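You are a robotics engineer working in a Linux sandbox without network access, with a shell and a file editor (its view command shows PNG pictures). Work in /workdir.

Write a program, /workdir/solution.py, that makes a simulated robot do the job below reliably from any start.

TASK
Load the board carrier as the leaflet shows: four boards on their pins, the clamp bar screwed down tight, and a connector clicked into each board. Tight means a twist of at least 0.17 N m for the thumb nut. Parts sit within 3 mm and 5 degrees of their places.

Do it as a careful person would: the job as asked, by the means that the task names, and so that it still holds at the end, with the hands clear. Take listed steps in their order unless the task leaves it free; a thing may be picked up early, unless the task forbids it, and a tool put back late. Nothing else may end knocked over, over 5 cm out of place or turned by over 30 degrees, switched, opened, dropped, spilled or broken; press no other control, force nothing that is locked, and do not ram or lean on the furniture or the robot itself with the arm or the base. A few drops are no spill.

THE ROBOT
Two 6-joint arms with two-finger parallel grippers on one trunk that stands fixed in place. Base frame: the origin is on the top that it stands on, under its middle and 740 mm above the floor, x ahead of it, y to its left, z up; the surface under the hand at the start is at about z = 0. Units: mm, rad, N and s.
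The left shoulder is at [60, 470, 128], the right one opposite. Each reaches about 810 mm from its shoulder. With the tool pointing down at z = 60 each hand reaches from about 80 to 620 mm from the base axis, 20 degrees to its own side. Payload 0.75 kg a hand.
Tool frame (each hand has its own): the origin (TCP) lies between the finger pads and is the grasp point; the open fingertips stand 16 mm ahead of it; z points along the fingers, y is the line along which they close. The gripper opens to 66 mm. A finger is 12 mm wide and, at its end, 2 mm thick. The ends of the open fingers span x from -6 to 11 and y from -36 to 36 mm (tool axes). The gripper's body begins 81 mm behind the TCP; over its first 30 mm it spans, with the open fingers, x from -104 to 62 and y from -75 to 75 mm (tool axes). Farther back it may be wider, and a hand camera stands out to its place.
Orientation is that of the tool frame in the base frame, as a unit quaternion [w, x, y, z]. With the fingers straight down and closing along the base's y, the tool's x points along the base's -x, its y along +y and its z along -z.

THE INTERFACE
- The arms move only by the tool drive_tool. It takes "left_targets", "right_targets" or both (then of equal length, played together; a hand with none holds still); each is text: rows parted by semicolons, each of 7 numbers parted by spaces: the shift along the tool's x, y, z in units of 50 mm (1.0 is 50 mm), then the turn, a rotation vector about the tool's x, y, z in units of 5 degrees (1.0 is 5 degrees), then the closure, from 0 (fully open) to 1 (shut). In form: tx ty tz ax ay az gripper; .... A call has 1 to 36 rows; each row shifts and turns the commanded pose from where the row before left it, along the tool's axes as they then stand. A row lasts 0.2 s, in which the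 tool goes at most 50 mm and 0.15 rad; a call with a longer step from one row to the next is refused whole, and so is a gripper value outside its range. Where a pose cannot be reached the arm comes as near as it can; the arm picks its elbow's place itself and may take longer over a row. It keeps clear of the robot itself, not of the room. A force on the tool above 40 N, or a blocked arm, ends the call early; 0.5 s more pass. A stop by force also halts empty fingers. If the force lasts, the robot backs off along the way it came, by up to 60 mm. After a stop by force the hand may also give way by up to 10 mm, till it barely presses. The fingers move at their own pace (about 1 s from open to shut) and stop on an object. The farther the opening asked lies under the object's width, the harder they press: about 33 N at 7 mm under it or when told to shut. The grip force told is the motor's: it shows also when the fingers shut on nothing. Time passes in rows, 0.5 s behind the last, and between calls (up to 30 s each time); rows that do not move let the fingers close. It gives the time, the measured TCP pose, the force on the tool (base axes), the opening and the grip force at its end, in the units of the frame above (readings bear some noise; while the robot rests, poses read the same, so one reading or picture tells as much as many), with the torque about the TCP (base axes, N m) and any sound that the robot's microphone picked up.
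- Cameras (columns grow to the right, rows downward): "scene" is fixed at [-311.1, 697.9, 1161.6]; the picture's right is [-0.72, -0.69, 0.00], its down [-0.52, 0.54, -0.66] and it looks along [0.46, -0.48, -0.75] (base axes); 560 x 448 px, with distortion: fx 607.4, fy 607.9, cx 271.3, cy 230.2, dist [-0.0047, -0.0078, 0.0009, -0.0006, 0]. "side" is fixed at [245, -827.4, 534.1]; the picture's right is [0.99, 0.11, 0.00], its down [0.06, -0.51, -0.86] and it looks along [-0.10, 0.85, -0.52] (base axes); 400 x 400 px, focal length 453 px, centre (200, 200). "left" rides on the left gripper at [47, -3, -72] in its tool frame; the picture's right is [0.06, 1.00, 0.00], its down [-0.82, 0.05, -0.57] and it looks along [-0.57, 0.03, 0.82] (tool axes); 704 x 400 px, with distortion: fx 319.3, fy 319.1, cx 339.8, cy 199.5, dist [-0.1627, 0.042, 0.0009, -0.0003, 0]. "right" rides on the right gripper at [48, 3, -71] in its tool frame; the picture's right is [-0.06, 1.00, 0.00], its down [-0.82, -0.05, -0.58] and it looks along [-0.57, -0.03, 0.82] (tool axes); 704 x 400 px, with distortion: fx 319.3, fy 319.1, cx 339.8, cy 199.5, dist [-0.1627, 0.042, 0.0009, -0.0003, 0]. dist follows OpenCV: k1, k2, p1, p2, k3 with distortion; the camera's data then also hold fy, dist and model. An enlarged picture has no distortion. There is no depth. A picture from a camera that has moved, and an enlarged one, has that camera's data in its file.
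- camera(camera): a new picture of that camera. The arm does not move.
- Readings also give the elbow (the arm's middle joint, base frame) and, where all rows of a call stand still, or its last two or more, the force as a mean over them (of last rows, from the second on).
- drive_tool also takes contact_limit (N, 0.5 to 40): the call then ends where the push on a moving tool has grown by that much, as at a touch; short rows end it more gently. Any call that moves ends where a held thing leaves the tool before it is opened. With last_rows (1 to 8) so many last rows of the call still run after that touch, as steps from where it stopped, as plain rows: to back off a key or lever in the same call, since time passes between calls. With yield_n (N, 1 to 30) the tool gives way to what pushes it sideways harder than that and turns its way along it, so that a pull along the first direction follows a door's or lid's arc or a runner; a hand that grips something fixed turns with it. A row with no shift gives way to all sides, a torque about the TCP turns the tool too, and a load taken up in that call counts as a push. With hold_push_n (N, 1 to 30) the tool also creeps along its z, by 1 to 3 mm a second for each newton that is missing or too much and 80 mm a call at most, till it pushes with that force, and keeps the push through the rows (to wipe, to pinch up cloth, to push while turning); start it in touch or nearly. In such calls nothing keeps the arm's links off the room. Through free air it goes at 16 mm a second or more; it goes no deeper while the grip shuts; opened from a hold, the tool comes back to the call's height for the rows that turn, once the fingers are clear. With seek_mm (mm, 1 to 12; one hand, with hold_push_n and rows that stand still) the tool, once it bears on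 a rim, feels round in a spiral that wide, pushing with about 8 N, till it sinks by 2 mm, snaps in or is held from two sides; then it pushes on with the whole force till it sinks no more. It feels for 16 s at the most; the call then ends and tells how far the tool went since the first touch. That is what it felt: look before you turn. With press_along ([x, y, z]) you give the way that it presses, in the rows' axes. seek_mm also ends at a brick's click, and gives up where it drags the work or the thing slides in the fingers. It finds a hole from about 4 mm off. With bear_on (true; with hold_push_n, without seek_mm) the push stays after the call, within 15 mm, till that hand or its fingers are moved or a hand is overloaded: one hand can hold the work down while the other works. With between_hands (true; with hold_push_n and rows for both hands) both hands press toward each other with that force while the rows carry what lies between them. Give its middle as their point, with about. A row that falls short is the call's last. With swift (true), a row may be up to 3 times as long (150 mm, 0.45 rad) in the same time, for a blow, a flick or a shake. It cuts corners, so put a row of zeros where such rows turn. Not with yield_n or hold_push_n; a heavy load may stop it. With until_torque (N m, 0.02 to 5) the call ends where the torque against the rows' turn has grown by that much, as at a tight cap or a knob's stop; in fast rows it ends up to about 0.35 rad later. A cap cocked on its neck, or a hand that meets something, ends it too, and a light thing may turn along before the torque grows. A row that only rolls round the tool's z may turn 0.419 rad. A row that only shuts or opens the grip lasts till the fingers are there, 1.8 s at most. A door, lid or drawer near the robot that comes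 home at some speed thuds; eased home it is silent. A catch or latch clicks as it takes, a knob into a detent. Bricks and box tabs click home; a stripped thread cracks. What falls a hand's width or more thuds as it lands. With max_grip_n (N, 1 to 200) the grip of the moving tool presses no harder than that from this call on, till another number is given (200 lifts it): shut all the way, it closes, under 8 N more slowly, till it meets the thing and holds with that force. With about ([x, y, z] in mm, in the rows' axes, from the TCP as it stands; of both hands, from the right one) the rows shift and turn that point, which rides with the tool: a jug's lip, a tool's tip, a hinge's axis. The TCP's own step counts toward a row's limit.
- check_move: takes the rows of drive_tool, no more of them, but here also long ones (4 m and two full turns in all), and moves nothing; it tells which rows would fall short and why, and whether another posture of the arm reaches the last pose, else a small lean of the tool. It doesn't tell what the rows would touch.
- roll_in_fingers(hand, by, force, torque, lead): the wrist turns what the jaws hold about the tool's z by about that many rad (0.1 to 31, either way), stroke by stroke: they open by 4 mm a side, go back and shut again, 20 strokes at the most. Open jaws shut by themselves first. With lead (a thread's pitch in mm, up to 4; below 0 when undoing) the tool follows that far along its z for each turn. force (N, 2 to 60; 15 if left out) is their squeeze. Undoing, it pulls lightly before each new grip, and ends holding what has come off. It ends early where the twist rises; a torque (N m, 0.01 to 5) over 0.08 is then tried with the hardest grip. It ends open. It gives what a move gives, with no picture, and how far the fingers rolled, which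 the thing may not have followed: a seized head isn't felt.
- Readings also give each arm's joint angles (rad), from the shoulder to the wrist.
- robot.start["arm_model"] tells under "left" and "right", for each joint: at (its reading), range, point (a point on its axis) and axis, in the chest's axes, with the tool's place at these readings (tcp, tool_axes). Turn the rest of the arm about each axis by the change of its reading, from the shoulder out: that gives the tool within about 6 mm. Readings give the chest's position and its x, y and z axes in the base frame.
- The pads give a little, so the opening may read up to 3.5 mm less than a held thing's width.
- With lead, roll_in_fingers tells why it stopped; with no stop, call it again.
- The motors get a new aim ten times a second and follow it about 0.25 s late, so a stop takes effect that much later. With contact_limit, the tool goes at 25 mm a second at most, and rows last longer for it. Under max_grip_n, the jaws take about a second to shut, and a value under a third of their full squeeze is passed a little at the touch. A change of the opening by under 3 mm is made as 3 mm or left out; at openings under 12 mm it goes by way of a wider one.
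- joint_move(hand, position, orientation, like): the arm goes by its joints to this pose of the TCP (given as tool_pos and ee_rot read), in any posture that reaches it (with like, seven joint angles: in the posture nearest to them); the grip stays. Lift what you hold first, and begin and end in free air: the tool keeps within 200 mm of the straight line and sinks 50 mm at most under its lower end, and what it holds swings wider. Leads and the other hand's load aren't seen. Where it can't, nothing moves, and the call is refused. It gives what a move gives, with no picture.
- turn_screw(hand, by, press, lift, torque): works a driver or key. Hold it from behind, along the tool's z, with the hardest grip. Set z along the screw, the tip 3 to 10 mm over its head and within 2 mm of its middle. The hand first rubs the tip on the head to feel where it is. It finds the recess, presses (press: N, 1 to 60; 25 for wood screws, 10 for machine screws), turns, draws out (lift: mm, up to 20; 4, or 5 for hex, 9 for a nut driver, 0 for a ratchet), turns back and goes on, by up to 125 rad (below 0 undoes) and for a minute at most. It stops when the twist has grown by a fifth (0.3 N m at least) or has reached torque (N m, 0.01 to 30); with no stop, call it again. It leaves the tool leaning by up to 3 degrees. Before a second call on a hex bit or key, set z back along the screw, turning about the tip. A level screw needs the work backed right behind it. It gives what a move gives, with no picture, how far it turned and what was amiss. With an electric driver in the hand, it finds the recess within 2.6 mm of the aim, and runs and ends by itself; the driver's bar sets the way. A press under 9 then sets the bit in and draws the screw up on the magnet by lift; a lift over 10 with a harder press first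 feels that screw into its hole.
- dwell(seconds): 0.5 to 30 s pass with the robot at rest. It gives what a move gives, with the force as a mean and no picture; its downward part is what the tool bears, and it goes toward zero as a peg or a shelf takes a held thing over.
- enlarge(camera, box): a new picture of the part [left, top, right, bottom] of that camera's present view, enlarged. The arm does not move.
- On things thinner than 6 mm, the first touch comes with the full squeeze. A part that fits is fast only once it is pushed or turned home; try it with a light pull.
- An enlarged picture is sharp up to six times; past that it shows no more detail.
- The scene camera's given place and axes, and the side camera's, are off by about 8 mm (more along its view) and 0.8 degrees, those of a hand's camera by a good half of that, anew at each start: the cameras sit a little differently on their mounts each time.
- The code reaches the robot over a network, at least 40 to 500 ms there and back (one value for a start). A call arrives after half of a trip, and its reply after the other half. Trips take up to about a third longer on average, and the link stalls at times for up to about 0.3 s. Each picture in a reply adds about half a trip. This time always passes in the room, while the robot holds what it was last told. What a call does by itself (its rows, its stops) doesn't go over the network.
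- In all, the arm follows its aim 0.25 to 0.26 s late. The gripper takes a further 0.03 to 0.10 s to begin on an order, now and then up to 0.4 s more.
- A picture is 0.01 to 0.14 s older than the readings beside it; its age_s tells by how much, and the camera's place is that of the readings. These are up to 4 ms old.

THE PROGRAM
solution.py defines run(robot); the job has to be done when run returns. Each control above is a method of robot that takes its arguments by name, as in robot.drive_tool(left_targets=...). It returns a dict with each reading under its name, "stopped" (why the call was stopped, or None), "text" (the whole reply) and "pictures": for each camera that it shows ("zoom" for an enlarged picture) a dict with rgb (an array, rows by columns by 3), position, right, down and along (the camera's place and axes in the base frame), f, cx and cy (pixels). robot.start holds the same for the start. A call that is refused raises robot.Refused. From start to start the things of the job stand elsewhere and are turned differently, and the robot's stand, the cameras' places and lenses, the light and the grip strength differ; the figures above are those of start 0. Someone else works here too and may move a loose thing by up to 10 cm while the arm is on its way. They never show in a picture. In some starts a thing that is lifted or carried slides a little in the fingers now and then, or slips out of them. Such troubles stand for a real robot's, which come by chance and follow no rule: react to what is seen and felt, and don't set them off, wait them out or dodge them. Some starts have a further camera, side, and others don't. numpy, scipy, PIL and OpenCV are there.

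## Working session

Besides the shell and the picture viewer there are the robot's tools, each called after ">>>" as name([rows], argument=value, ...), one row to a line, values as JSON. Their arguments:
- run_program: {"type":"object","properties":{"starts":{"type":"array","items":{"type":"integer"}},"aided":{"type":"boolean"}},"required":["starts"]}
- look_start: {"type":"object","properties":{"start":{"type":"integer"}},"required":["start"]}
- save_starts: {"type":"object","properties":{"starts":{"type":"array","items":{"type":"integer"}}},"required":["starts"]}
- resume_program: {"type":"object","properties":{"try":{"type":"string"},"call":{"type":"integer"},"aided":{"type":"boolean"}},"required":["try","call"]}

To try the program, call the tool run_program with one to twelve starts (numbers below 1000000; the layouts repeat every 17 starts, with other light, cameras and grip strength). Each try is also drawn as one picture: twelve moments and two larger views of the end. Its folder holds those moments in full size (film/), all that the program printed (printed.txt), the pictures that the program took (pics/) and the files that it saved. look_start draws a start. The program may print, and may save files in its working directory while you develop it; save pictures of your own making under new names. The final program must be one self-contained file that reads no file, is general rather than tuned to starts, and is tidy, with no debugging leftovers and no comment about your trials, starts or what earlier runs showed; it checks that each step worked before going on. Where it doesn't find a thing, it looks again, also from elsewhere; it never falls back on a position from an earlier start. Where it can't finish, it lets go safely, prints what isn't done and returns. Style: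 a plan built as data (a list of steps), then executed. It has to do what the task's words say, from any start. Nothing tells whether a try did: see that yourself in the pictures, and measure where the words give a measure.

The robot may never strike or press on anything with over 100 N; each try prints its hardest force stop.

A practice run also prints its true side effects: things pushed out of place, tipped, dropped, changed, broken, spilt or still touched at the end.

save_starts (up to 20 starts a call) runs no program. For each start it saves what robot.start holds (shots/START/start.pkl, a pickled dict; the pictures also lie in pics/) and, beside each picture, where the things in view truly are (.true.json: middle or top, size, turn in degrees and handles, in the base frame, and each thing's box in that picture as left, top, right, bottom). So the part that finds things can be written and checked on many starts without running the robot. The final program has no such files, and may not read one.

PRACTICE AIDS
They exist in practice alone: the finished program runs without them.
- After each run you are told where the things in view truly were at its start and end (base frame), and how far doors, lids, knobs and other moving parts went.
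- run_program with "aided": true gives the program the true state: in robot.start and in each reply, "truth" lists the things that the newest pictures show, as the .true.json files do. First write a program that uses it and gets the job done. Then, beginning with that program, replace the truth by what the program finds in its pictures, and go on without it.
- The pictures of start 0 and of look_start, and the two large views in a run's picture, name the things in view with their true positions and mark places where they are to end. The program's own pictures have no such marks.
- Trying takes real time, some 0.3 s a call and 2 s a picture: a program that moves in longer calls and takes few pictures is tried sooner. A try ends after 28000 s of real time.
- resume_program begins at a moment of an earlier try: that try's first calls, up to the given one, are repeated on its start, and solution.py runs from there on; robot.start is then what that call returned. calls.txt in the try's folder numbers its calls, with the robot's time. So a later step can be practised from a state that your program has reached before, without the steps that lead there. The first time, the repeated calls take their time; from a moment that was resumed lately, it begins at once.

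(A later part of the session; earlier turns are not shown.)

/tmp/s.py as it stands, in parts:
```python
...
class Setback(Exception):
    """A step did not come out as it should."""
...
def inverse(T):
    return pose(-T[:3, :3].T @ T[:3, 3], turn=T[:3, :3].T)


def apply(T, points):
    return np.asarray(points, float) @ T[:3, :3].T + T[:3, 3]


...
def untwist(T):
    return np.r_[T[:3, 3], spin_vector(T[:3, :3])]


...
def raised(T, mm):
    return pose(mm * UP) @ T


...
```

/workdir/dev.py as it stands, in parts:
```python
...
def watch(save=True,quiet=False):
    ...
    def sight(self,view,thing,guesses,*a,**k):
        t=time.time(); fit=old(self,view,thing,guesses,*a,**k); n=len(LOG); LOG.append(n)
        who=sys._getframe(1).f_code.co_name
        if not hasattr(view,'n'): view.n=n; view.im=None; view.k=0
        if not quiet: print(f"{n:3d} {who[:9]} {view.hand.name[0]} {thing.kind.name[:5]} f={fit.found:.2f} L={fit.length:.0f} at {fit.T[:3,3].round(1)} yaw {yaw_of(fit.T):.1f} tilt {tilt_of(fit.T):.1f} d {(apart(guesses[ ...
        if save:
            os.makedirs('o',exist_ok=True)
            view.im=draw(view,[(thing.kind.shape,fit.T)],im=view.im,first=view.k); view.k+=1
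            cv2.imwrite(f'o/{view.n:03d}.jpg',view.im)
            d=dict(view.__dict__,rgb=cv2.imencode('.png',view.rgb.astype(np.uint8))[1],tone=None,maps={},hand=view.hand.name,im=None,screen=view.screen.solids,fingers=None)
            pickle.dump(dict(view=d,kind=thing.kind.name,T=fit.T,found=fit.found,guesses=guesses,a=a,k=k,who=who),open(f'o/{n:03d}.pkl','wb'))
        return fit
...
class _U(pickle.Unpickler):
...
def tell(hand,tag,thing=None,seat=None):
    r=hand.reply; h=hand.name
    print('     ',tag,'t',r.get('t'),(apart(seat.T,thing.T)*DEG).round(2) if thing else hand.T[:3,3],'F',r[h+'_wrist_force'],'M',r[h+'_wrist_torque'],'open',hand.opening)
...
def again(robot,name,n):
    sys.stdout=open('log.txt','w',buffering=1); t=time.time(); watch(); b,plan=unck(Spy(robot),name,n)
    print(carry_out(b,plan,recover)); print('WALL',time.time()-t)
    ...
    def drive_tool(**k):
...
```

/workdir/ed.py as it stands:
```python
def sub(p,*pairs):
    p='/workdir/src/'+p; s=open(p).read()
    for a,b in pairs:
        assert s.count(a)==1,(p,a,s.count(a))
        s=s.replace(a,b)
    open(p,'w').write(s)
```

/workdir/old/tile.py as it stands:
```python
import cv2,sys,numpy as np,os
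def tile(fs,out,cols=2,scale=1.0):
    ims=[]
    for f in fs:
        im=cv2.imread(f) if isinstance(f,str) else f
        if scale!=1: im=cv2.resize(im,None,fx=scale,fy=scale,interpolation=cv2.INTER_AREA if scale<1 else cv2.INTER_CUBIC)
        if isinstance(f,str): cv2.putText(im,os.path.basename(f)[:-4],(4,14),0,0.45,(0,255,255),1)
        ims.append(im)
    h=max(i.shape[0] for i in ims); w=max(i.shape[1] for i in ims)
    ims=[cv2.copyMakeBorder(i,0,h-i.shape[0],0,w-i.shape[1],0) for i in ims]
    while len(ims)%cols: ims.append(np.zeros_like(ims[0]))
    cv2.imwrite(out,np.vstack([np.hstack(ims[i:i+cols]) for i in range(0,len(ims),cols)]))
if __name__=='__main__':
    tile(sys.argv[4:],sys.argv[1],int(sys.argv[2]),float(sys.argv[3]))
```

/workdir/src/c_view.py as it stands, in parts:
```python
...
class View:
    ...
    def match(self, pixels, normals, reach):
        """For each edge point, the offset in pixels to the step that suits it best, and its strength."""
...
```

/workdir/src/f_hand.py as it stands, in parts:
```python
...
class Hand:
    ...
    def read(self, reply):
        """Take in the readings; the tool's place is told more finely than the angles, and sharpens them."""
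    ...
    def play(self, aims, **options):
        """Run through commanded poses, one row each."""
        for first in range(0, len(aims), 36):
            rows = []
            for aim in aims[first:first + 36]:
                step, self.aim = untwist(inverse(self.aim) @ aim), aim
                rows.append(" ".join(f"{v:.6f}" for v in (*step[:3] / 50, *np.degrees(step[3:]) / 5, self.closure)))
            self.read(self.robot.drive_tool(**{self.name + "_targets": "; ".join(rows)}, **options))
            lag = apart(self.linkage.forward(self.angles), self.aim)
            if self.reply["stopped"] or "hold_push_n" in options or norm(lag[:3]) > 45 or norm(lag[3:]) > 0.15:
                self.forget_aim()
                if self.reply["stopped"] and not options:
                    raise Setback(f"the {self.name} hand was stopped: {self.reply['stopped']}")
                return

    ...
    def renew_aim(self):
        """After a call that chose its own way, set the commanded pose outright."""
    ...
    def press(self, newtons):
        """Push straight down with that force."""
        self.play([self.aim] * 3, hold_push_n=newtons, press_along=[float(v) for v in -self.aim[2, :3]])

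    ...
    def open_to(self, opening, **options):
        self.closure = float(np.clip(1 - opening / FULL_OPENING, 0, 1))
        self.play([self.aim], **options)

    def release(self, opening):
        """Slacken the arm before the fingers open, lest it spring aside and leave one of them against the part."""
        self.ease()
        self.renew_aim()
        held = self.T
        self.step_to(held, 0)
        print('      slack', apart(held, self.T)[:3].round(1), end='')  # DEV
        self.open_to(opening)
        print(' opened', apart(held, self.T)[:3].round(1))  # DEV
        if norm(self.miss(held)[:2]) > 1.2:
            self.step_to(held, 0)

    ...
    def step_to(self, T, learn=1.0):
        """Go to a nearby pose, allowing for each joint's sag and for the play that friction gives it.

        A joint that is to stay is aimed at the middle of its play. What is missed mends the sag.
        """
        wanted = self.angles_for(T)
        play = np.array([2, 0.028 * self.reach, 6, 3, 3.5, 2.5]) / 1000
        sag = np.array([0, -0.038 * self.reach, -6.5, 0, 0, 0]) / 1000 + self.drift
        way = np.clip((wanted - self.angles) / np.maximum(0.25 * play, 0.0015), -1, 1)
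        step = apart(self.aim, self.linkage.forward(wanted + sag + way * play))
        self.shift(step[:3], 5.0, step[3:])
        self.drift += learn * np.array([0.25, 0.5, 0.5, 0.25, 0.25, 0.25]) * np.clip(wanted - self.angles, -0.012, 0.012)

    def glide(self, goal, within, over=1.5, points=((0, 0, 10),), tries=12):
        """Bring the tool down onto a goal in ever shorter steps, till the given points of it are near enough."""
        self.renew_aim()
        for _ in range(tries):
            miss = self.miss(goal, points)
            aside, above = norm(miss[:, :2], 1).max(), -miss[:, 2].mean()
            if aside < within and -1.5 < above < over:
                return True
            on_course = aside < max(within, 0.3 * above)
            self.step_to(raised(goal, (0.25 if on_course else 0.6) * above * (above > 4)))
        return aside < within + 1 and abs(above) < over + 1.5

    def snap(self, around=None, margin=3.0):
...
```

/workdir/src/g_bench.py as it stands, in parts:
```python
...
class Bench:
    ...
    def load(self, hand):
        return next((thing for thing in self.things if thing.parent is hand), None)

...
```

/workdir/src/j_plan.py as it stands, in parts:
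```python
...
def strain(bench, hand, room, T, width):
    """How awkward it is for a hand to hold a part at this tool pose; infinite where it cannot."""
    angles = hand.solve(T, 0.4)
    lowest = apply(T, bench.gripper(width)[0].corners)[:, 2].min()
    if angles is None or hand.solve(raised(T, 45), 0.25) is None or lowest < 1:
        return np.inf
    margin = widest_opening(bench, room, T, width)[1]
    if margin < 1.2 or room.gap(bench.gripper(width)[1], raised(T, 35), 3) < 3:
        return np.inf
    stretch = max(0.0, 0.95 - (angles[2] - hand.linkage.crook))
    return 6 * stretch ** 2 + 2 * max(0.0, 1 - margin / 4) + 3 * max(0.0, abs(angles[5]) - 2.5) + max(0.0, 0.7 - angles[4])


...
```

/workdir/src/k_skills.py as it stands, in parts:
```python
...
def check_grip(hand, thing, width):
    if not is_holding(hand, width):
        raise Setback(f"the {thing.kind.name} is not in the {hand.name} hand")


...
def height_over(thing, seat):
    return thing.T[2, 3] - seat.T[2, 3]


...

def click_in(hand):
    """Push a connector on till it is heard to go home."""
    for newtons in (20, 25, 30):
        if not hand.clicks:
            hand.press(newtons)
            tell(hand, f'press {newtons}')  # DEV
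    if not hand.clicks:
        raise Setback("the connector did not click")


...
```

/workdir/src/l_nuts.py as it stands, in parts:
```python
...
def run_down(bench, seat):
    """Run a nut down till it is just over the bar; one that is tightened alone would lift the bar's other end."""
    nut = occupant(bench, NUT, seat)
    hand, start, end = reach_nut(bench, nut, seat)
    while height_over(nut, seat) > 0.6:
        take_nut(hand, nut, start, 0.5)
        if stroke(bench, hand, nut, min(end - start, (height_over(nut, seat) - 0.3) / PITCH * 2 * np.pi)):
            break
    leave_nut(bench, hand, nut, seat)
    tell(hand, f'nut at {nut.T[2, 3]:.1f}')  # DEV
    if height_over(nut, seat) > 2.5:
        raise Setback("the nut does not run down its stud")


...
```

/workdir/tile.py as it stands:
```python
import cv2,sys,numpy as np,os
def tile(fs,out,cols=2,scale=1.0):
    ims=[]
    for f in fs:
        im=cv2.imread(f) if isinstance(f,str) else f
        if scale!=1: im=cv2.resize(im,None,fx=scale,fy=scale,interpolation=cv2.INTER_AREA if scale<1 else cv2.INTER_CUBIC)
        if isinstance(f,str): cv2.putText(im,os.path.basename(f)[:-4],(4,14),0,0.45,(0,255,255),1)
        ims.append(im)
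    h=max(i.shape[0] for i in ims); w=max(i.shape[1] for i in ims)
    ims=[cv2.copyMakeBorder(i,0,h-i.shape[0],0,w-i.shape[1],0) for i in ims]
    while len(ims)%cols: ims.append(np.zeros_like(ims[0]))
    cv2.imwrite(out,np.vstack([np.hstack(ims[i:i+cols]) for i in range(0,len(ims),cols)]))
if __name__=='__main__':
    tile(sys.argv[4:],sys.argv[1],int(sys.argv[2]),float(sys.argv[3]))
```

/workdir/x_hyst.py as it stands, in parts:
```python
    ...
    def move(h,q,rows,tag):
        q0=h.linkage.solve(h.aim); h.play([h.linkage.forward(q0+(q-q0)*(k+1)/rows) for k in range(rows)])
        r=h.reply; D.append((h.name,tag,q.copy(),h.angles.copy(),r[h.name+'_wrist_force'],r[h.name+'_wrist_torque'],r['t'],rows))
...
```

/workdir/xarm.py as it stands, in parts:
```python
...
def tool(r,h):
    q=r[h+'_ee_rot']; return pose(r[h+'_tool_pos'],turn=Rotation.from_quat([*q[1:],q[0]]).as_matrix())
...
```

```bash
cd /workdir && f=runs/045_start58/log.txt; for n in $(grep -n "^setback" $f | cut -d: -f1); do echo ----; sed -n "$((n-22)),$((n))p" $f | grep -v "until_torque\|take \[\|TRUTH" | sed -E 's/ M \[[^]]*\]//; s/ +/ /g; s/\{.t.: ([0-9.]+),/ t=\1/' | cut -c1-200 | tail -n 17; done | sed -n '13,200p'
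```

```text
done: clamp bar on the studs
CK 265 thumb nut 1 on its stud
== nut right 24 (0, 0) 0.0 False 0 265
 97 see_resti r nut f=0.74 L=133 at [ 405.2 -278.9 -0.1] yaw 2.2 tilt 0.1 d [ 0.9 1.1 -0.1 -0. 0.1 0.2] 0.1s
 98 see_resti r nut f=0.03 L=132 at [ 406.6 -278.9 -1.7] yaw 2.2 tilt 0.0 d [ 1.4 -0. -1.6 0. 0. -0. ] 0.0s
setback at 'thumb nut 1 on its stud': the nut is not seen where it should be
----
131 see_nut l nut f=0.82 L=133 at [303.8 148.1 58.3] yaw -124.6 tilt 0.2 d [-0.3 0.1 6.7 -0.2 -0.1 0. ] 0.1s
 stroke 0.83 57.5 (64.0, 57.0) t 675.7 [302.43 148.37 76.04] F [-0.7, -1.2, 4.4] open 23.2
 stroke 0.83 56.6 (132.0, 56.0) t 685.1 [302.48 148.45 75.84] F [-0.8, 0.5, 0.1] open 21.7
 stroke 0.83 55.8 (-167.0, 55.0) t 694.6 [302.29 148.9 74.56] F [2.0, -2.7, 1.1] open 23.2
 stroke 0.83 55.0 (-93.0, 54.0) t 704.4 [303.76 148.26 74.98] F [-1.0, 0.4, 1.5] open 21.7
 stroke 0.83 54.1 (-28.0, 54.0) t 712.8 [303.66 148.41 74.44] F [-1.9, 1.1, -0.1] open 23.2
 stroke 0.79 53.4 (56.0, 53.0) t 721.3 [304.18 148.37 74.12] F [-1.3, 1.1, 0.1] open 21.7
132 see_resti l carri f=0.57 L=2020 at [216.5 46.7 0.5] yaw -124.4 tilt 1.8 d [-2.7 0.3 0.5 0.2 1.8 0.2] 0.3s
133 see_nut l nut f=0.66 L=134 at [302.3 148.5 53.7] yaw -124.4 tilt 1.4 d [-0.3 -0.1 4.6 0.1 -0.4 -0. ] 0.1s
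 nut at 53.7 t 726.8 [305.62 148.65 110.74] F [-0.3, -0.8, -3.2] open 39.7
setback at 'thumb nut 1 run down': the nut does not run down its stud
----
 lined t 1192.7 [-0.41 -0.01 6.91 0.06 0.09 0.01] F [0.7, 3.0, -0.3] open 22.9
 lower 2.5 t 1194.6 [-0. 1. 3.58 0.37 0.05 0.08] F [0.0, 1.2, 1.6] open 22.9
 lower 2.5 t 1195.6 [0.01 1.02 3.45 0.42 0.03 0.08] F [0.6, 2.9, 9.1] open 22.9
 stands t 1195.6 [0.01 1.02 3.45 0.42 0.03 0.08] F [0.6, 2.9, 9.1] open 22.9
 [719] drive_tool {'hold_push_n': 6, 'seek_mm': 3} stopped=stopped in row 2 (right hand): it sank and bears again, or is held from two sides; the commanded pose is now the measured one  t=1207.0 'the 
 sought t 1207.0 [ 0.26 -0.26 1.27 0.94 -0.51 -0.23] F [0.4, -3.8, -2.2] open 22.9
194 see_held r conne f=0.72 L=189 at [189. 32.2 36.4] yaw -124.6 tilt 1.3 d [ 0. 0.1 0.6 -0.5 -0.8 0. ] 0.1s
195 see_resti r carri f=0.58 L=1623 at [217.2 49.8 0.8] yaw -124.0 tilt 0.5 d [ 0.1 0.6 0.8 -0.5 -0.1 0.2] 0.2s
196 see_seat r board f=0.76 L=309 at [200.3 24.9 33.1] yaw -124.5 tilt 0.5 d [-0. -0.1 -0.1 0. -0. -0.3] 0.0s
 looked t 1207.0 [ 0.26 -0.57 1.86 0.15 -1.08 -0.09] F [0.4, -3.8, -2.2] open 22.9
 [721] drive_tool {'hold_push_n': 20} stopped=None {'t': 1208.7}
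 press 20 t 1208.7 [187.73 33.33 57.71] F [-2.1, -7.5, 18.1] open 23.2
 [722] drive_tool {'hold_push_n': 25} stopped=None {'t': 1209.8}
 press 25 t 1209.8 [187.32 33.88 55.13] F [-3.6, -11.7, 22.8] open 23.2
 [723] drive_tool {'hold_push_n': 30} stopped=None {'t': 1211.0}
 press 30 t 1211.0 [186.87 34.16 52.74] F [-3.5, -12.8, 30.7] open 23.2
setback at 'connector clicked into board 3': the connector did not click
----
 stands t 1195.6 [0.01 1.02 3.45 0.42 0.03 0.08] F [0.6, 2.9, 9.1] open 22.9
 [719] drive_tool {'hold_push_n': 6, 'seek_mm': 3} stopped=stopped in row 2 (right hand): it sank and bears again, or is held from two sides; the commanded pose is now the measured one  t=1207.0 'the 
 sought t 1207.0 [ 0.26 -0.26 1.27 0.94 -0.51 -0.23] F [0.4, -3.8, -2.2] open 22.9
194 see_held r conne f=0.72 L=189 at [189. 32.2 36.4] yaw -124.6 tilt 1.3 d [ 0. 0.1 0.6 -0.5 -0.8 0. ] 0.1s
195 see_resti r carri f=0.58 L=1623 at [217.2 49.8 0.8] yaw -124.0 tilt 0.5 d [ 0.1 0.6 0.8 -0.5 -0.1 0.2] 0.2s
196 see_seat r board f=0.76 L=309 at [200.3 24.9 33.1] yaw -124.5 tilt 0.5 d [-0. -0.1 -0.1 0. -0. -0.3] 0.0s
 looked t 1207.0 [ 0.26 -0.57 1.86 0.15 -1.08 -0.09] F [0.4, -3.8, -2.2] open 22.9
 [721] drive_tool {'hold_push_n': 20} stopped=None {'t': 1208.7}
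 press 20 t 1208.7 [187.73 33.33 57.71] F [-2.1, -7.5, 18.1] open 23.2
 [722] drive_tool {'hold_push_n': 25} stopped=None {'t': 1209.8}
 press 25 t 1209.8 [187.32 33.88 55.13] F [-3.6, -11.7, 22.8] open 23.2
 [723] drive_tool {'hold_push_n': 30} stopped=None {'t': 1211.0}
 press 30 t 1211.0 [186.87 34.16 52.74] F [-3.5, -12.8, 30.7] open 23.2
setback at 'connector clicked into board 3': the connector did not click
 TRACE click_in:203 < carry:270 < install:290 < plug_in:17 < carry_out:71
 [733] drive_tool {} stopped=stopped in row 12 (right hand): the held thing left the tool; the commanded pose is now the measured one  t=1230.5 'stopped in row 12 (right hand)': 'the held thing left t
setback at 'connector clicked into board 3': the right hand was stopped: stopped in row 12 (right hand): the held thing left the tool; the commanded pose is now the measured one
```

```bash
cd /workdir && f=runs/045_start58/log.txt; grep "^   \[719\]" $f | cut -c1-700; n=$(grep -n "did not click" $f | cut -d: -f1); sed -n "$((n+2))p;$((n+6))p" $f | grep -o "('connector[^)]*)" ; sed -n "$((n+7)),$((n+200))p" $f | grep -v "fit_fal\|inspect\|confirm" | sed -E 's/ M \[[^]]*\]//; s/ +/ /g; s/\{.t.: ([0-9.]+),/ t=\1/' | cut -c1-200 | head -40; echo; grep -h "press [0-9]" runs/045_*/log.txt runs/037_*/log.txt | awk '{print $2}' | sort | uniq -c; grep -h "heard" runs/045_*/log.txt | grep -o "'heard': '[^']*'" | sort | uniq -c; python3 tile.py v/a.png 3 0.7 runs/045_start58/o/{188,191,194}.jpg
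```

```text
   [719] drive_tool {'hold_push_n': 6, 'seek_mm': 3} stopped=stopped in row 2 (right hand): it sank and bears again, or is held from two sides; the commanded pose is now the measured one {'t': 1207.0, 'the right tool went since the first touch': [-0.1, -1.6, -2.1], 'stopped in row 2 (right hand)': 'it sank and bears again, or is held from two sides; the commanded pose is now the measured one'}
('connector', [563.0, -189.0, 19.0], -159.0, [0.0, 38.0])
('connector', [372.0, -218.0, 19.0], 9.0, [0.0, 38.0])
('connector', [152.0, -16.0, 53.0], -125.0, [34.0, 72.0])
('connector', [186.0, 33.0, 54.0], -126.0, [34.0, 73.0])
('connector', [563.0, -189.0, 19.0], -159.0, [0.0, 38.0])
('connector', [372.0, -218.0, 19.0], 9.0, [0.0, 38.0])
('connector', [152.0, -16.0, 53.0], -125.0, [34.0, 72.0])
('connector', [344.0, -204.0, 5.0], 102.0, [-6.0, 15.0])
211 cross_che r conne f=0.68 L=366 at [ 325.6 -208.4 10.8] yaw 102.8 tilt 100.4 d [ 11.4 10.3 -24.2 -0.1 0.3 -0.4] 0.1s
CK 744 connector clicked into board 3
== connector right 24 (0, 0) 0.0 False 100 744
212 see_resti r conne f=0.65 L=352 at [ 325.9 -208.3 10.3] yaw 102.9 tilt 100.2 d [ 0.3 0.1 -0.5 -0. -0.2 0.1] 0.1s
213 see_resti r conne f=0.65 L=319 at [ 325.8 -208.2 10.3] yaw 103.0 tilt 100.1 d [-0.1 0.1 -0. 0.2 -0.1 0.1] 0.1s
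 lower 2.5 t 1279.9 [ 0.06 0. 3.91 0.2 -0.26 -0.08] F [0.0, 1.2, 1.8] open 22.9
 lower 2.5 t 1280.9 [-0.12 -0.78 1.61 0.2 -0.27 -0.12] F [0.3, 1.5, 2.5] open 22.9
 lower 2.1 t 1281.8 [-0.25 -0.95 0.56 0.16 -0.24 -0.12] F [-1.4, -1.3, 6.5] open 22.9
 lower 2.0 t 1282.8 [-0.16 -0.78 0.58 0.18 -0.26 -0.11] F [-1.4, -2.5, 11.1] open 22.9
 slack [-0.4 -0.5 0. ] opened [-0.3 -0.4 0.1]
228 cross_che r conne f=0.69 L=364 at [ 252. -202.9 11. ] yaw 90.1 tilt 100.1 d [ 8. 10.9 -23.7 -0.1 0.3 -0.3] 0.1s
== connector right 24 (0, 42) 2.1 False 100 782
229 see_resti r conne f=0.76 L=292 at [ 253.5 -201.7 9.9] yaw 90.6 tilt 99.5 d [ 1.5 1.1 -1.2 0.1 -0.6 0.5] 0.1s
230 see_resti r conne f=0.78 L=291 at [ 253.3 -202.1 10. ] yaw 90.5 tilt 99.6 d [-0.2 -0.3 0.1 0.2 0.1 -0.1] 0.1s
 lower 2.5 t 1333.3 [-0.84 0.55 2.11 0.2 -0.08 -0.01] F [1.1, 0.2, 2.9] open 22.9
 lower 2.5 t 1334.3 [-1.09 0.72 1.08 0.45 0.05 -0.07] F [-0.1, -0.8, 9.3] open 22.9
 lower 2.0 t 1335.2 [-0.74 0.56 0.56 0.65 0.3 -0.22] F [-2.8, -1.7, 13.3] open 22.9
 lower 2.0 t 1336.2 [-0.12 -0.04 -1.24 0.9 0.08 0.07] F [-1.0, -5.5, 15.2] open 22.9
 slack [ 0.1 -0.1 0.1] opened [0.4 0.4 0.3]
245 cross_che r conne f=0.63 L=309 at [ 189.2 -200.6 0.7] yaw -148.8 tilt 0.3 d [ 5.4 13.3 -25.8 -0.3 1.5 0.4] 0.1s
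== connector right 24 (180, 0) 0.5 True 0 815
246 see_resti r conne f=0.62 L=257 at [ 189.9 -200.1 1.1] yaw -148.9 tilt 0.1 d [ 0.7 0.5 0.4 -0.1 -0.3 -0.1] 0.1s
247 see_resti r conne f=0.67 L=263 at [ 189.8 -200.1 1.2] yaw -149.0 tilt 0.0 d [-0.2 -0.1 0.1 0.1 0.1 -0.1] 0.1s
248 see_held r conne f=0.74 L=226 at [188.1 32.1 58.7] yaw -124.6 tilt 2.0 d [-0.8 -0.5 -0.7 -0.7 -0.1 0. ] 0.1s
249 see_resti r carri f=0.51 L=1667 at [216.9 50.6 0.3] yaw -124.1 tilt 0.3 d [-0.3 0.8 0.3 -0.2 0.2 -0.1] 0.3s
250 see_seat r board f=0.68 L=376 at [200. 25.5 32.5] yaw -125.0 tilt 0.3 d [-0.1 0. 0. 0. 0. -0.4] 0.1s
251 see_held r conne f=0.62 L=226 at [187.8 34. 47.6] yaw -125.1 tilt 0.8 d [ 0. -0.1 0.4 0.3 0.4 -0.3] 0.0s
252 see_resti r carri f=0.51 L=1436 at [216.9 50.6 0.2] yaw -124.1 tilt 0.1 d [-0. -0. 0.2 0.1 0.1 -0. ] 0.2s
253 see_seat r board f=0.65 L=343 at [199.9 25.5 32.3] yaw -125.0 tilt 0.1 d [-0. 0. 0. 0. 0. 0.] 0.0s
 lined t 1384.2 [ 0.32 -0.62 5.01 0.02 0.03 0.12] F [-0.1, -3.6, -1.9] open 22.9
 lower 2.5 t 1386.3 [-0.02 0.73 2.72 0.02 0.05 0.06] F [-1.7, -3.3, 4.3] open 22.9
 lower 2.5 t 1387.3 [-0.05 0.74 2.72 0.02 0.04 0.08] F [-1.5, -2.8, 10.3] open 22.9
 stands t 1387.3 [-0.05 0.74 2.72 0.02 0.04 0.08] F [-1.5, -2.8, 10.3] open 22.9
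 [841] drive_tool {'hold_push_n': 6, 'seek_mm': 3} stopped=None  t=1405.7 'the right tool went since the first touch': [-0.5, -1.6, -1.1]}
 sought t 1405.7 [-0.19 -0.55 1.53 1.56 -0.72 -0.34] F [2.4, -2.6, 4.0] open 22.9
254 see_held r conne f=0.61 L=203 at [188.3 33.1 35.6] yaw -125.6 tilt 2.8 d [ 0.1 0.1 0.1 0.9 -0.5 -0.2] 0.1s
255 see_resti r carri f=0.46 L=1101 at [216.8 50.6 0.2] yaw -124.2 tilt 0.3 d [-0. 0. 0.2 0.3 0.1 -0.1] 0.3s
256 see_seat r board f=0.46 L=269 at [199.8 25.4 32.3] yaw -125.0 tilt 0.3 d [0. 0. 0.1 0. 0. 0.1] 0.0s
 looked t 1405.7 [ 0.04 -0.39 1.68 2.25 -1.15 -0.41] F [2.4, -2.6, 4.0] open 22.9
 [843] drive_tool {'hold_push_n': 20} stopped=None  t=1407.4 'heard': 'snap'}

     38 20
     12 25
      3 30
     17 'heard': 'snap'
```

View /workdir/v/a.png

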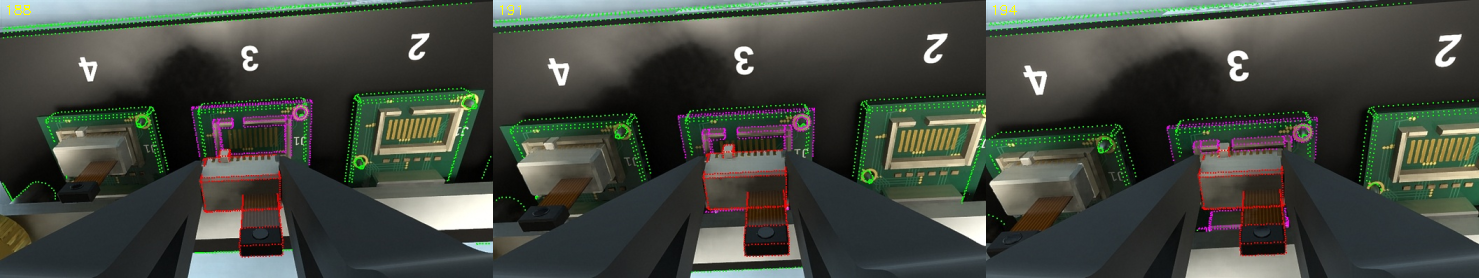

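```bash
cd /workdir && python3 - <<'E'
import glob,re,pickle
from dev import *
for f in sorted(glob.glob('runs/045_*/log.txt')+glob.glob('runs/037_*/log.txt')+glob.glob('runs/035_*/log.txt')):
    cur=None; out=[]
    for l in open(f):
        if l.startswith('== conn'): cur=' '.join(l.split()[2:6]).replace('right','r').replace('left','l'); pr=[]
        m=re.match(r' *(\d+) see_held . conne',l)
        if m: n=int(m[1])
        m=re.match(r' *looked t \S+ \[(.*?)\]',l)
        if m and cur: lk=[float(x) for x in m[1].split()]
        m=re.match(r' *press (\d+) t \S+ \[(.*?)\] F \[(.*?)\]',l)
        if m:
            if not pr:
                D=pickle.load(open(f[:-7]+f'o/{n:03d}.pkl','rb')); tool=D['view']['tool']; L=inverse(D['T'])@tool
                tipz=apply(L,[[-1.8,0,16],[8.1,0,16]])[:,2].min(); z0=tool[2,3]
            F=[float(x) for x in m[3].split(',')]; pr.append(f"{m[1]}:dz{float(m[2].split()[2])-z0:.1f}/s{np.hypot(*F[:2]):.0f}")
        if (l.startswith('done: conn') or 'did not click' in l) and cur and pr: print(f[5:16],cur,f'h={lk[2]:.1f} tilt={np.hypot(lk[3],lk[4]):.1f} tip={tipz:.1f}',*pr); cur=None
E
```

```text
035_start39 r 24 12 1.1 h=1.8 tilt=0.8 tip=4.1 20:dz-1.0/s6
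035_start39 l 24 0 0.3 h=0.7 tilt=1.0 tip=3.8 20:dz-0.2/s9 25:dz-1.2/s11
035_start39 r 24 0 0.7 h=0.6 tilt=1.6 tip=4.5 20:dz-1.5/s7 25:dz-2.3/s12
035_start39 l 24 0 1.0 h=1.0 tilt=1.3 tip=5.6 20:dz-1.0/s10
035_start40 r 24 0 1.0 h=1.2 tilt=0.9 tip=5.3 20:dz-1.5/s5
035_start40 r 24 0 0.5 h=1.8 tilt=0.2 tip=9.1 20:dz-1.0/s7 25:dz-5.3/s10
035_start40 r 24 0 0.5 h=2.1 tilt=0.3 tip=5.4 20:dz-2.2/s7 25:dz-3.8/s12
035_start40 r 24 0 1.1 h=1.5 tilt=1.3 tip=3.8 20:dz-0.1/s7 25:dz-1.8/s14
035_start41 r 24 0 0.9 h=1.0 tilt=0.9 tip=3.6 20:dz-0.2/s7 25:dz-1.4/s12
035_start41 r 24 0 0.3 h=1.5 tilt=1.6 tip=7.6 20:dz-0.1/s5 25:dz-1.5/s14
035_start41 l 24 0 0.6 h=1.0 tilt=0.3 tip=5.0 20:dz-0.3/s12 25:dz-2.0/s12
035_start43 r 24 12 1.2 h=2.3 tilt=0.7 tip=5.2 20:dz-1.1/s3
035_start43 r 24 0 0.5 h=1.2 tilt=1.3 tip=3.3 20:dz-1.1/s7
035_start43 r 24 12 1.1 h=1.1 tilt=0.5 tip=4.7 20:dz-1.2/s6
035_start43 r 24 0 1.9 h=1.5 tilt=0.7 tip=4.6 20:dz-1.0/s6
035_start44 r 24 0 1.0 h=0.2 tilt=2.1 tip=5.5 20:dz-1.6/s11
035_start44 r 24 0 0.3 h=1.9 tilt=0.7 tip=5.1 20:dz-1.0/s10 25:dz-3.4/s9
035_start44 r 24 0 0.3 h=0.3 tilt=1.6 tip=4.6 20:dz-0.1/s4 25:dz-1.2/s10
035_start44 l 24 0 1.0 h=0.8 tilt=1.9 tip=4.3 20:dz-1.3/s6
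037_start45 r 24 0 1.0 h=1.3 tilt=1.2 tip=4.8 20:dz-1.1/s12
037_start45 r 24 0 0.3 h=1.2 tilt=1.1 tip=5.3 20:dz-0.3/s9 25:dz-1.7/s13
037_start45 r 24 0 0.4 h=1.1 tilt=1.4 tip=4.6 20:dz-0.2/s5 25:dz-0.4/s11
037_start45 r 24 24 3.2 h=1.8 tilt=0.6 tip=5.2 20:dz-0.2/s4 25:dz-0.7/s12 30:dz-3.6/s19
037_start46 r 24 0 1.0 h=0.9 tilt=1.3 tip=5.4 20:dz-0.8/s7
037_start46 r 24 0 0.3 h=0.9 tilt=0.6 tip=4.7 20:dz-0.2/s7
037_start46 r 24 0 0.3 h=0.4 tilt=0.2 tip=4.9 20:dz-1.3/s10
037_start46 l 24 0 0.9 h=1.0 tilt=1.0 tip=4.2 20:dz-1.3/s7
037_start48 r 24 0 1.0 h=1.1 tilt=1.8 tip=5.3 20:dz-1.3/s7
037_start48 r 24 0 0.3 h=0.7 tilt=0.3 tip=5.8 20:dz-1.2/s9
037_start48 r 24 0 0.3 h=1.4 tilt=0.9 tip=5.7 20:dz-0.4/s8 25:dz-2.6/s14
037_start48 r 24 0 1.1 h=1.4 tilt=1.5 tip=5.5 20:dz-0.2/s3 25:dz-1.4/s9
037_start49 r 24 12 1.1 h=1.6 tilt=0.6 tip=4.3 20:dz-1.0/s3
037_start49 r 24 0 0.5 h=1.3 tilt=1.5 tip=4.7 20:dz-1.0/s7
037_start49 r 24 0 0.5 h=1.4 tilt=0.2 tip=4.1 20:dz-0.1/s7 25:dz-1.4/s13
037_start49 r 24 0 0.9 h=1.6 tilt=2.8 tip=7.7 20:dz-0.2/s6 25:dz-1.5/s12
037_start50 r 24 12 1.4 h=1.2 tilt=1.0 tip=4.4 20:dz-2.3/s9
037_start50 r 24 0 0.3 h=1.2 tilt=0.4 tip=5.5 20:dz-3.0/s12
037_start50 r 24 0 0.3 h=1.0 tilt=0.6 tip=6.0 20:dz-1.6/s7
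037_start50 r 24 12 1.4 h=1.0 tilt=0.4 tip=5.5 20:dz-0.9/s6
045_start57 r 24 (0, 0) h=1.2 tilt=0.1 tip=4.7 20:dz-1.5/s7
045_start57 r 24 (0, 0) h=1.2 tilt=0.6 tip=6.2 20:dz-1.2/s5
045_start57 r 24 (180, 0) h=1.6 tilt=0.8 tip=7.8 20:dz-0.1/s6 25:dz-3.3/s11
045_start57 r 24 (180, 0) h=1.6 tilt=0.5 tip=4.2 20:dz-1.3/s4
045_start58 r 24 (0, 0) h=1.2 tilt=0.5 tip=6.0 20:dz-1.3/s9
045_start58 r 24 (0, 0) h=1.9 tilt=1.1 tip=6.4 20:dz-1.1/s8 25:dz-3.7/s12 30:dz-6.1/s13
045_start58 r 24 (180, 0) h=1.7 tilt=2.5 tip=5.5 20:dz-1.6/s3
045_start58 r 24 (0, 12) h=1.2 tilt=0.4 tip=4.7 20:dz-0.1/s5 25:dz-1.5/s13
045_start58 l 24 (0, 0) h=2.2 tilt=1.0 tip=5.8 20:dz-2.7/s7
045_start59 r 24 (0, 0) h=0.8 tilt=0.9 tip=5.4 20:dz-1.1/s8
045_start59 r 24 (0, 0) h=2.1 tilt=0.7 tip=6.3 20:dz-2.8/s8
045_start59 r 24 (0, 0) h=1.4 tilt=0.9 tip=4.7 20:dz-1.2/s6
045_start59 r 24 (180, 12) h=1.3 tilt=0.5 tip=5.0 20:dz-1.2/s6
045_start60 r 24 (180, 12) h=1.7 tilt=0.7 tip=4.3 20:dz-1.2/s12
045_start64 r 24 (180, 12) h=2.3 tilt=0.3 tip=3.0 20:dz-1.1/s6
045_start64 r 24 (0, 0) h=1.8 tilt=3.0 tip=4.6 20:dz-0.7/s8 25:dz-1.6/s12 30:dz-4.2/s14
045_start64 r 24 (0, -12) h=0.8 tilt=0.9 tip=4.0 20:dz-0.4/s7 25:dz-1.7/s11
045_start64 l 24 (0, 0) h=0.5 tilt=0.8 tip=5.9 20:dz-1.4/s6
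```

```bash
cd /workdir && python3 - <<'E'
from ed import sub
sub('f_hand.py',("""            rows = []
            for aim in aims[first:first + 36]:
                step, self.aim = untwist(inverse(self.aim) @ aim), aim
                rows.append(" ".join(f"{v:.6f}" for v in (*step[:3] / 50, *np.degrees(step[3:]) / 5, self.closure)))
            self.read(self.robot.drive_tool(**{self.name + "_targets": "; ".join(rows)}, **options))
""","""            way = [self.aim] + aims[first:first + 36]
            rows = [" ".join(f"{v:.6f}" for v in (*step[:3] / 50, *np.degrees(step[3:]) / 5, self.closure))
                    for step in (untwist(inverse(a) @ b) for a, b in zip(way, way[1:]))]
            self.read(self.robot.drive_tool(**{self.name + "_targets": "; ".join(rows)}, **options))
            self.aim = way[-1]
"""),
("""        self.drift += learn * np.array([0.25, 0.5, 0.5, 0.25, 0.25, 0.25]) * np.clip(wanted - self.angles, -0.012, 0.012)
""","""        missed = np.clip(wanted - self.angles, -0.012, 0.012) * [0.25, 0.5, 0.5, 0.25, 0.25, 0.25]
        self.drift = np.clip(self.drift + learn * missed, -0.02, 0.02)
"""),
("""        self.renew_aim()
        for _ in range(tries):
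""","""        self.renew_aim()
        drift = self.drift
        for _ in range(tries):
"""),
("""        return aside < within + 1 and abs(above) < over + 1.5
""","""        if aside < within + 1 and abs(above) < over + 1.5:
            return True
        self.drift = drift
        return False
"""))
sub('j_plan.py',("""    stretch = max(0.0, 0.95 - (angles[2] - hand.linkage.crook))
    return 6 * stretch ** 2 + 2 * max(0.0, 1 - margin / 4) + 3 * max(0.0, abs(angles[5]) - 2.5) + max(0.0, 0.7 - angles[4])
""","""    stretch, cramp, narrow, wound, flat = np.maximum(0, (0.95 + hand.linkage.crook - angles[2], angles[2] - 2.6,
                                                         1 - margin / 4, abs(angles[5]) - 2.5, 0.7 - angles[4]))
    return 6 * stretch ** 2 + 200 * cramp ** 2 + 2 * narrow + 3 * wound + flat
"""))
sub('l_nuts.py',("height_over(nut, seat) > 2.5:","height_over(nut, seat) > 3.5:"))
sub('k_skills.py',('''def click_in(hand):
    """Push a connector on till it is heard to go home."""
    for newtons in (20, 25, 30):
        if not hand.clicks:
            hand.press(newtons)
            tell(hand, f'press {newtons}')  # DEV
    if not hand.clicks:
        raise Setback("the connector did not click")
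''','''def click_in(hand, thing, seat, width):
    """Push a connector on till it is heard to go home; if the pads slide down on it, take it afresh."""
    for grip, newtons in itertools.product(range(3), (20, 25, 30)):
        if hand.clicks:
            break
        if grip and newtons == 20:
            hand.release(width + 7)
            hand.glide(raised(seat.T, 2.5) @ inverse(thing.local), 1.2)
            hand.open_to(0)
            check_grip(hand, thing, width)
        hand.press(newtons)
        tell(hand, f'press {newtons}')  # DEV
    if not hand.clicks:
        raise Setback("the connector did not click")
'''),
("        click_in(hand)\n","        click_in(hand, thing, target, move.hold.width)\n"))
E
python3 t5.py 0 1 2 3 4 5 6 7 8 > /tmp/b.txt 2>&1 & python3 t5.py 9 10 11 12 13 14 15 16 > /tmp/c.txt 2>&1; wait; cat /tmp/[bc].txt | sed 's/ [0-9]*$//' | sort -n | diff /tmp/old.txt - | grep '^>' ; grep CK runs/045_start58/log.txt | tail -7
cat > solution.py <<'E'
import sys; sys.path.insert(0,'/workdir'); import dev
def run(robot): dev.again(robot,'045_start72',192)
E
```

```text
> 3 boa:l54/24/2.8 boa:l44/0/1.0 boa:l44/0/0.3 boa:l54/0/0.6 bar:r16/12/0.9 nut:r24/0/0.0 [r5.2] nut:l24/0/0.0 [l5.2] con:r24/0/1.0 con:r24/0/0.3 con:r24/0/0.8 con:r12/24/2.6:l24/-12/1.1
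> 6 boa:l54/-12/2.9 boa:l44/0/0.5 boa:l44/0/0.3 boa:l54/0/0.8 bar:r16/0/0.0 nut:r24/0/0.0 [r5.2] nut:r24/0/1.0 [l5.2] con:r24/0/1.0 con:r24/0/0.3 con:r24/0/0.5 con:r24/12/1.7
> 7 boa:l54/0/0.6 boa:l44/0/0.3 boa:l44/0/0.3 boa:l26/0/0.8 bar:l16/0/0.0 nut:r24/0/0.0:l24/0/0.0 [l5.2] nut:r24/0/0.0 [r5.2] con:r24/0/1.0 con:r24/0/0.4 con:r24/0/1.5 con:r24/24/2.1:l24/0/1.0
> 9 boa:r54/0/0.8 boa:r54/0/0.8 boa:r44/0/0.8 boa:r44/0/1.7 bar:r16/0/0.0 nut:r24/0/0.0 [r5.2] nut:r24/36/1.8:r24/0/0.0 [r5.2] con:r24/12/1.2 con:r24/12/1.1 con:r24/0/1.4 con:r24/0/1.8
> 13 boa:l54/24/2.9 boa:l44/0/1.4 boa:l44/0/0.3 boa:l54/0/0.6 bar:r16/-24/2.4 nut:r24/0/0.0 [r5.2] nut:r24/0/0.0:l24/0/0.0 [l5.2] con:r24/12/1.1 con:r24/0/0.3 con:r24/-12/1.2 con:r24/12/1.4:l24/0/1.0
CK 612 thumb nut 1 tight
CK 650 connector clicked into board 4
CK 692 connector clicked into board 3
CK 744 connector clicked into board 3
CK 852 connector clicked into board 2
CK 888 connector clicked into board 1
CK 957 hands clear
```

>>> resume_program(try="045_start72", call=192, aided=true)

```text
start 72: the program ran to its end; ended at 1057 s after 492 calls; force stops 0; side effects: none; picture: runs/048_start72/film.png
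truly, at the start (base frame, mm): board carrier middle [249.0, 14.0, 31.0], turned -98.0 degrees; sensor board middle [228.0, 356.0, 17.0], turned -76.0 degrees; sensor board middle [243.0, 284.0, 17.0], turned -81.0 degrees; sensor board middle [310.0, 374.0, 17.0], turned -79.0 degrees; sensor board middle [325.0, 302.0, 17.0], turned -75.0 degrees; clamp bar middle [365.0, 2.0, 17.0], turned -88.0 degrees; sensor connector middle [112.0, -175.0, 19.0], turned 25.0 degrees; sensor connector middle [251.0, -310.0, 19.0], turned 148.0 degrees; sensor connector middle [428.0, -264.0, 19.0], turned -170.0 degrees; sensor connector middle [117.0, -280.0, 19.0], turned 169.0 degrees; thumb nut middle [421.0, -82.0, 7.0], turned 91.0 degrees; thumb nut middle [235.0, -175.0, 7.0], turned -28.0 degrees; bar rest middle [365.0, 2.0, 6.0], turned -88.0 degrees; carrier leaflet middle [560.0, 53.0, 133.0], turned -86.0 degrees; board rest middle [277.0, 329.0, 6.0], turned -78.0 degrees
truly, at the end (base frame, mm): board carrier middle [249.0, 14.0, 31.0], turned -97.0 degrees; sensor board middle [253.0, 44.0, 37.0], turned -98.0 degrees; sensor board middle [237.0, -75.0, 37.0], turned -98.0 degrees; sensor board middle [261.0, 103.0, 37.0], turned -97.0 degrees; sensor board middle [245.0, -15.0, 37.0], turned -97.0 degrees; clamp bar middle [262.0, 12.0, 47.0], turned -97.0 degrees; sensor connector middle [222.0, -73.0, 53.0], turned -98.0 degrees; sensor connector middle [238.0, 46.0, 53.0], turned -98.0 degrees; sensor connector middle [246.0, 105.0, 53.0], turned -97.0 degrees; sensor connector middle [230.0, -13.0, 53.0], turned -97.0 degrees; thumb nut middle [278.0, 143.0, 59.0], turned -86.0 degrees; thumb nut middle [244.0, -119.0, 59.0], turned 143.0 degrees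; red scrap tray middle [265.0, 510.0, 15.0], turned -90.0 degrees; board rest middle [277.0, 329.0, 6.0], turned -78.0 degrees; sensor unit leaflet middle [553.0, 710.0, 133.0], turned -90.0 degrees
```

```bash
cd /workdir; d=$(ls -d runs/* | tail -1); echo $d; grep -E "^setback|NOT DONE|WALL|TRACE|^missing|^==|cross_ch" $d/log.txt | cut -c1-170
```

```text
runs/048_start72
== board left 54 (0, 0) 0.6 True 0 192
== bar left 16 (0, 0) 0.5 True 0 227
== nut right 24 (0, 0) 0.2 False 0 262
== nut left 24 (0, 0) 0.0 True 0 293
== nut right 24 (0, 0) 0.0 True 0 368
== connector right 24 (0, 0) 1.0 True 0 502
== connector right 24 (180, 0) 0.5 True 0 539
== connector right 24 (180, 0) 0.7 True 0 577
== connector right 24 (0, 0) 0.3 False 0 613
== connector left 24 (0, 0) 1.1 True 0 646
WALL 1170.6553745269775
```

```bash
cd /workdir; ls; wc -l src/*.py; cat drv_full.py; cat build.py
```

```text
__pycache__
build.py
dev.py
dr.py
drv_full.py
ed.py
fstat.sh
g_board.pkl
g_car.pkl
g_car0.pkl
geo_poses.pkl
gfit.py
lg.sh
off.py
old
p2.py
p_hyst.py
pics
plot.py
runs
shots
solution.py
src
start0
t1.py
t10.py
t11.py
t12.py
t13.py
t14.py
t2.py
t3.py
t4.py
t5.py
t6.py
t7.py
t8.py
t9.py
tile.py
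v
x_bar.py
x_glide.py
x_hyst.py
x_self.py
x_slip.py
xarm.py
    95 src/a_base.py
   118 src/b_shape.py
   185 src/c_view.py
   165 src/d_parts.py
    55 src/e_kin.py
   249 src/f_hand.py
   162 src/g_bench.py
   131 src/h_map.py
   309 src/i_find.py
   175 src/j_plan.py
   301 src/k_skills.py
   126 src/l_nuts.py
   104 src/z_run.py
  2175 total
import sys; sys.path.insert(0,'/workdir'); import dev
def run(robot): dev.full(robot)
import glob,re,sys
text=''.join(open(f).read() for f in sorted(glob.glob('/workdir/src/*.py')))
text=''.join(l for l in text.splitlines(True) if '# DEV' not in l)
text=re.sub(r'\n{4,}','\n\n\n',text)
open(sys.argv[1] if len(sys.argv)>1 else '/workdir/solution.py','w').write(text)
```

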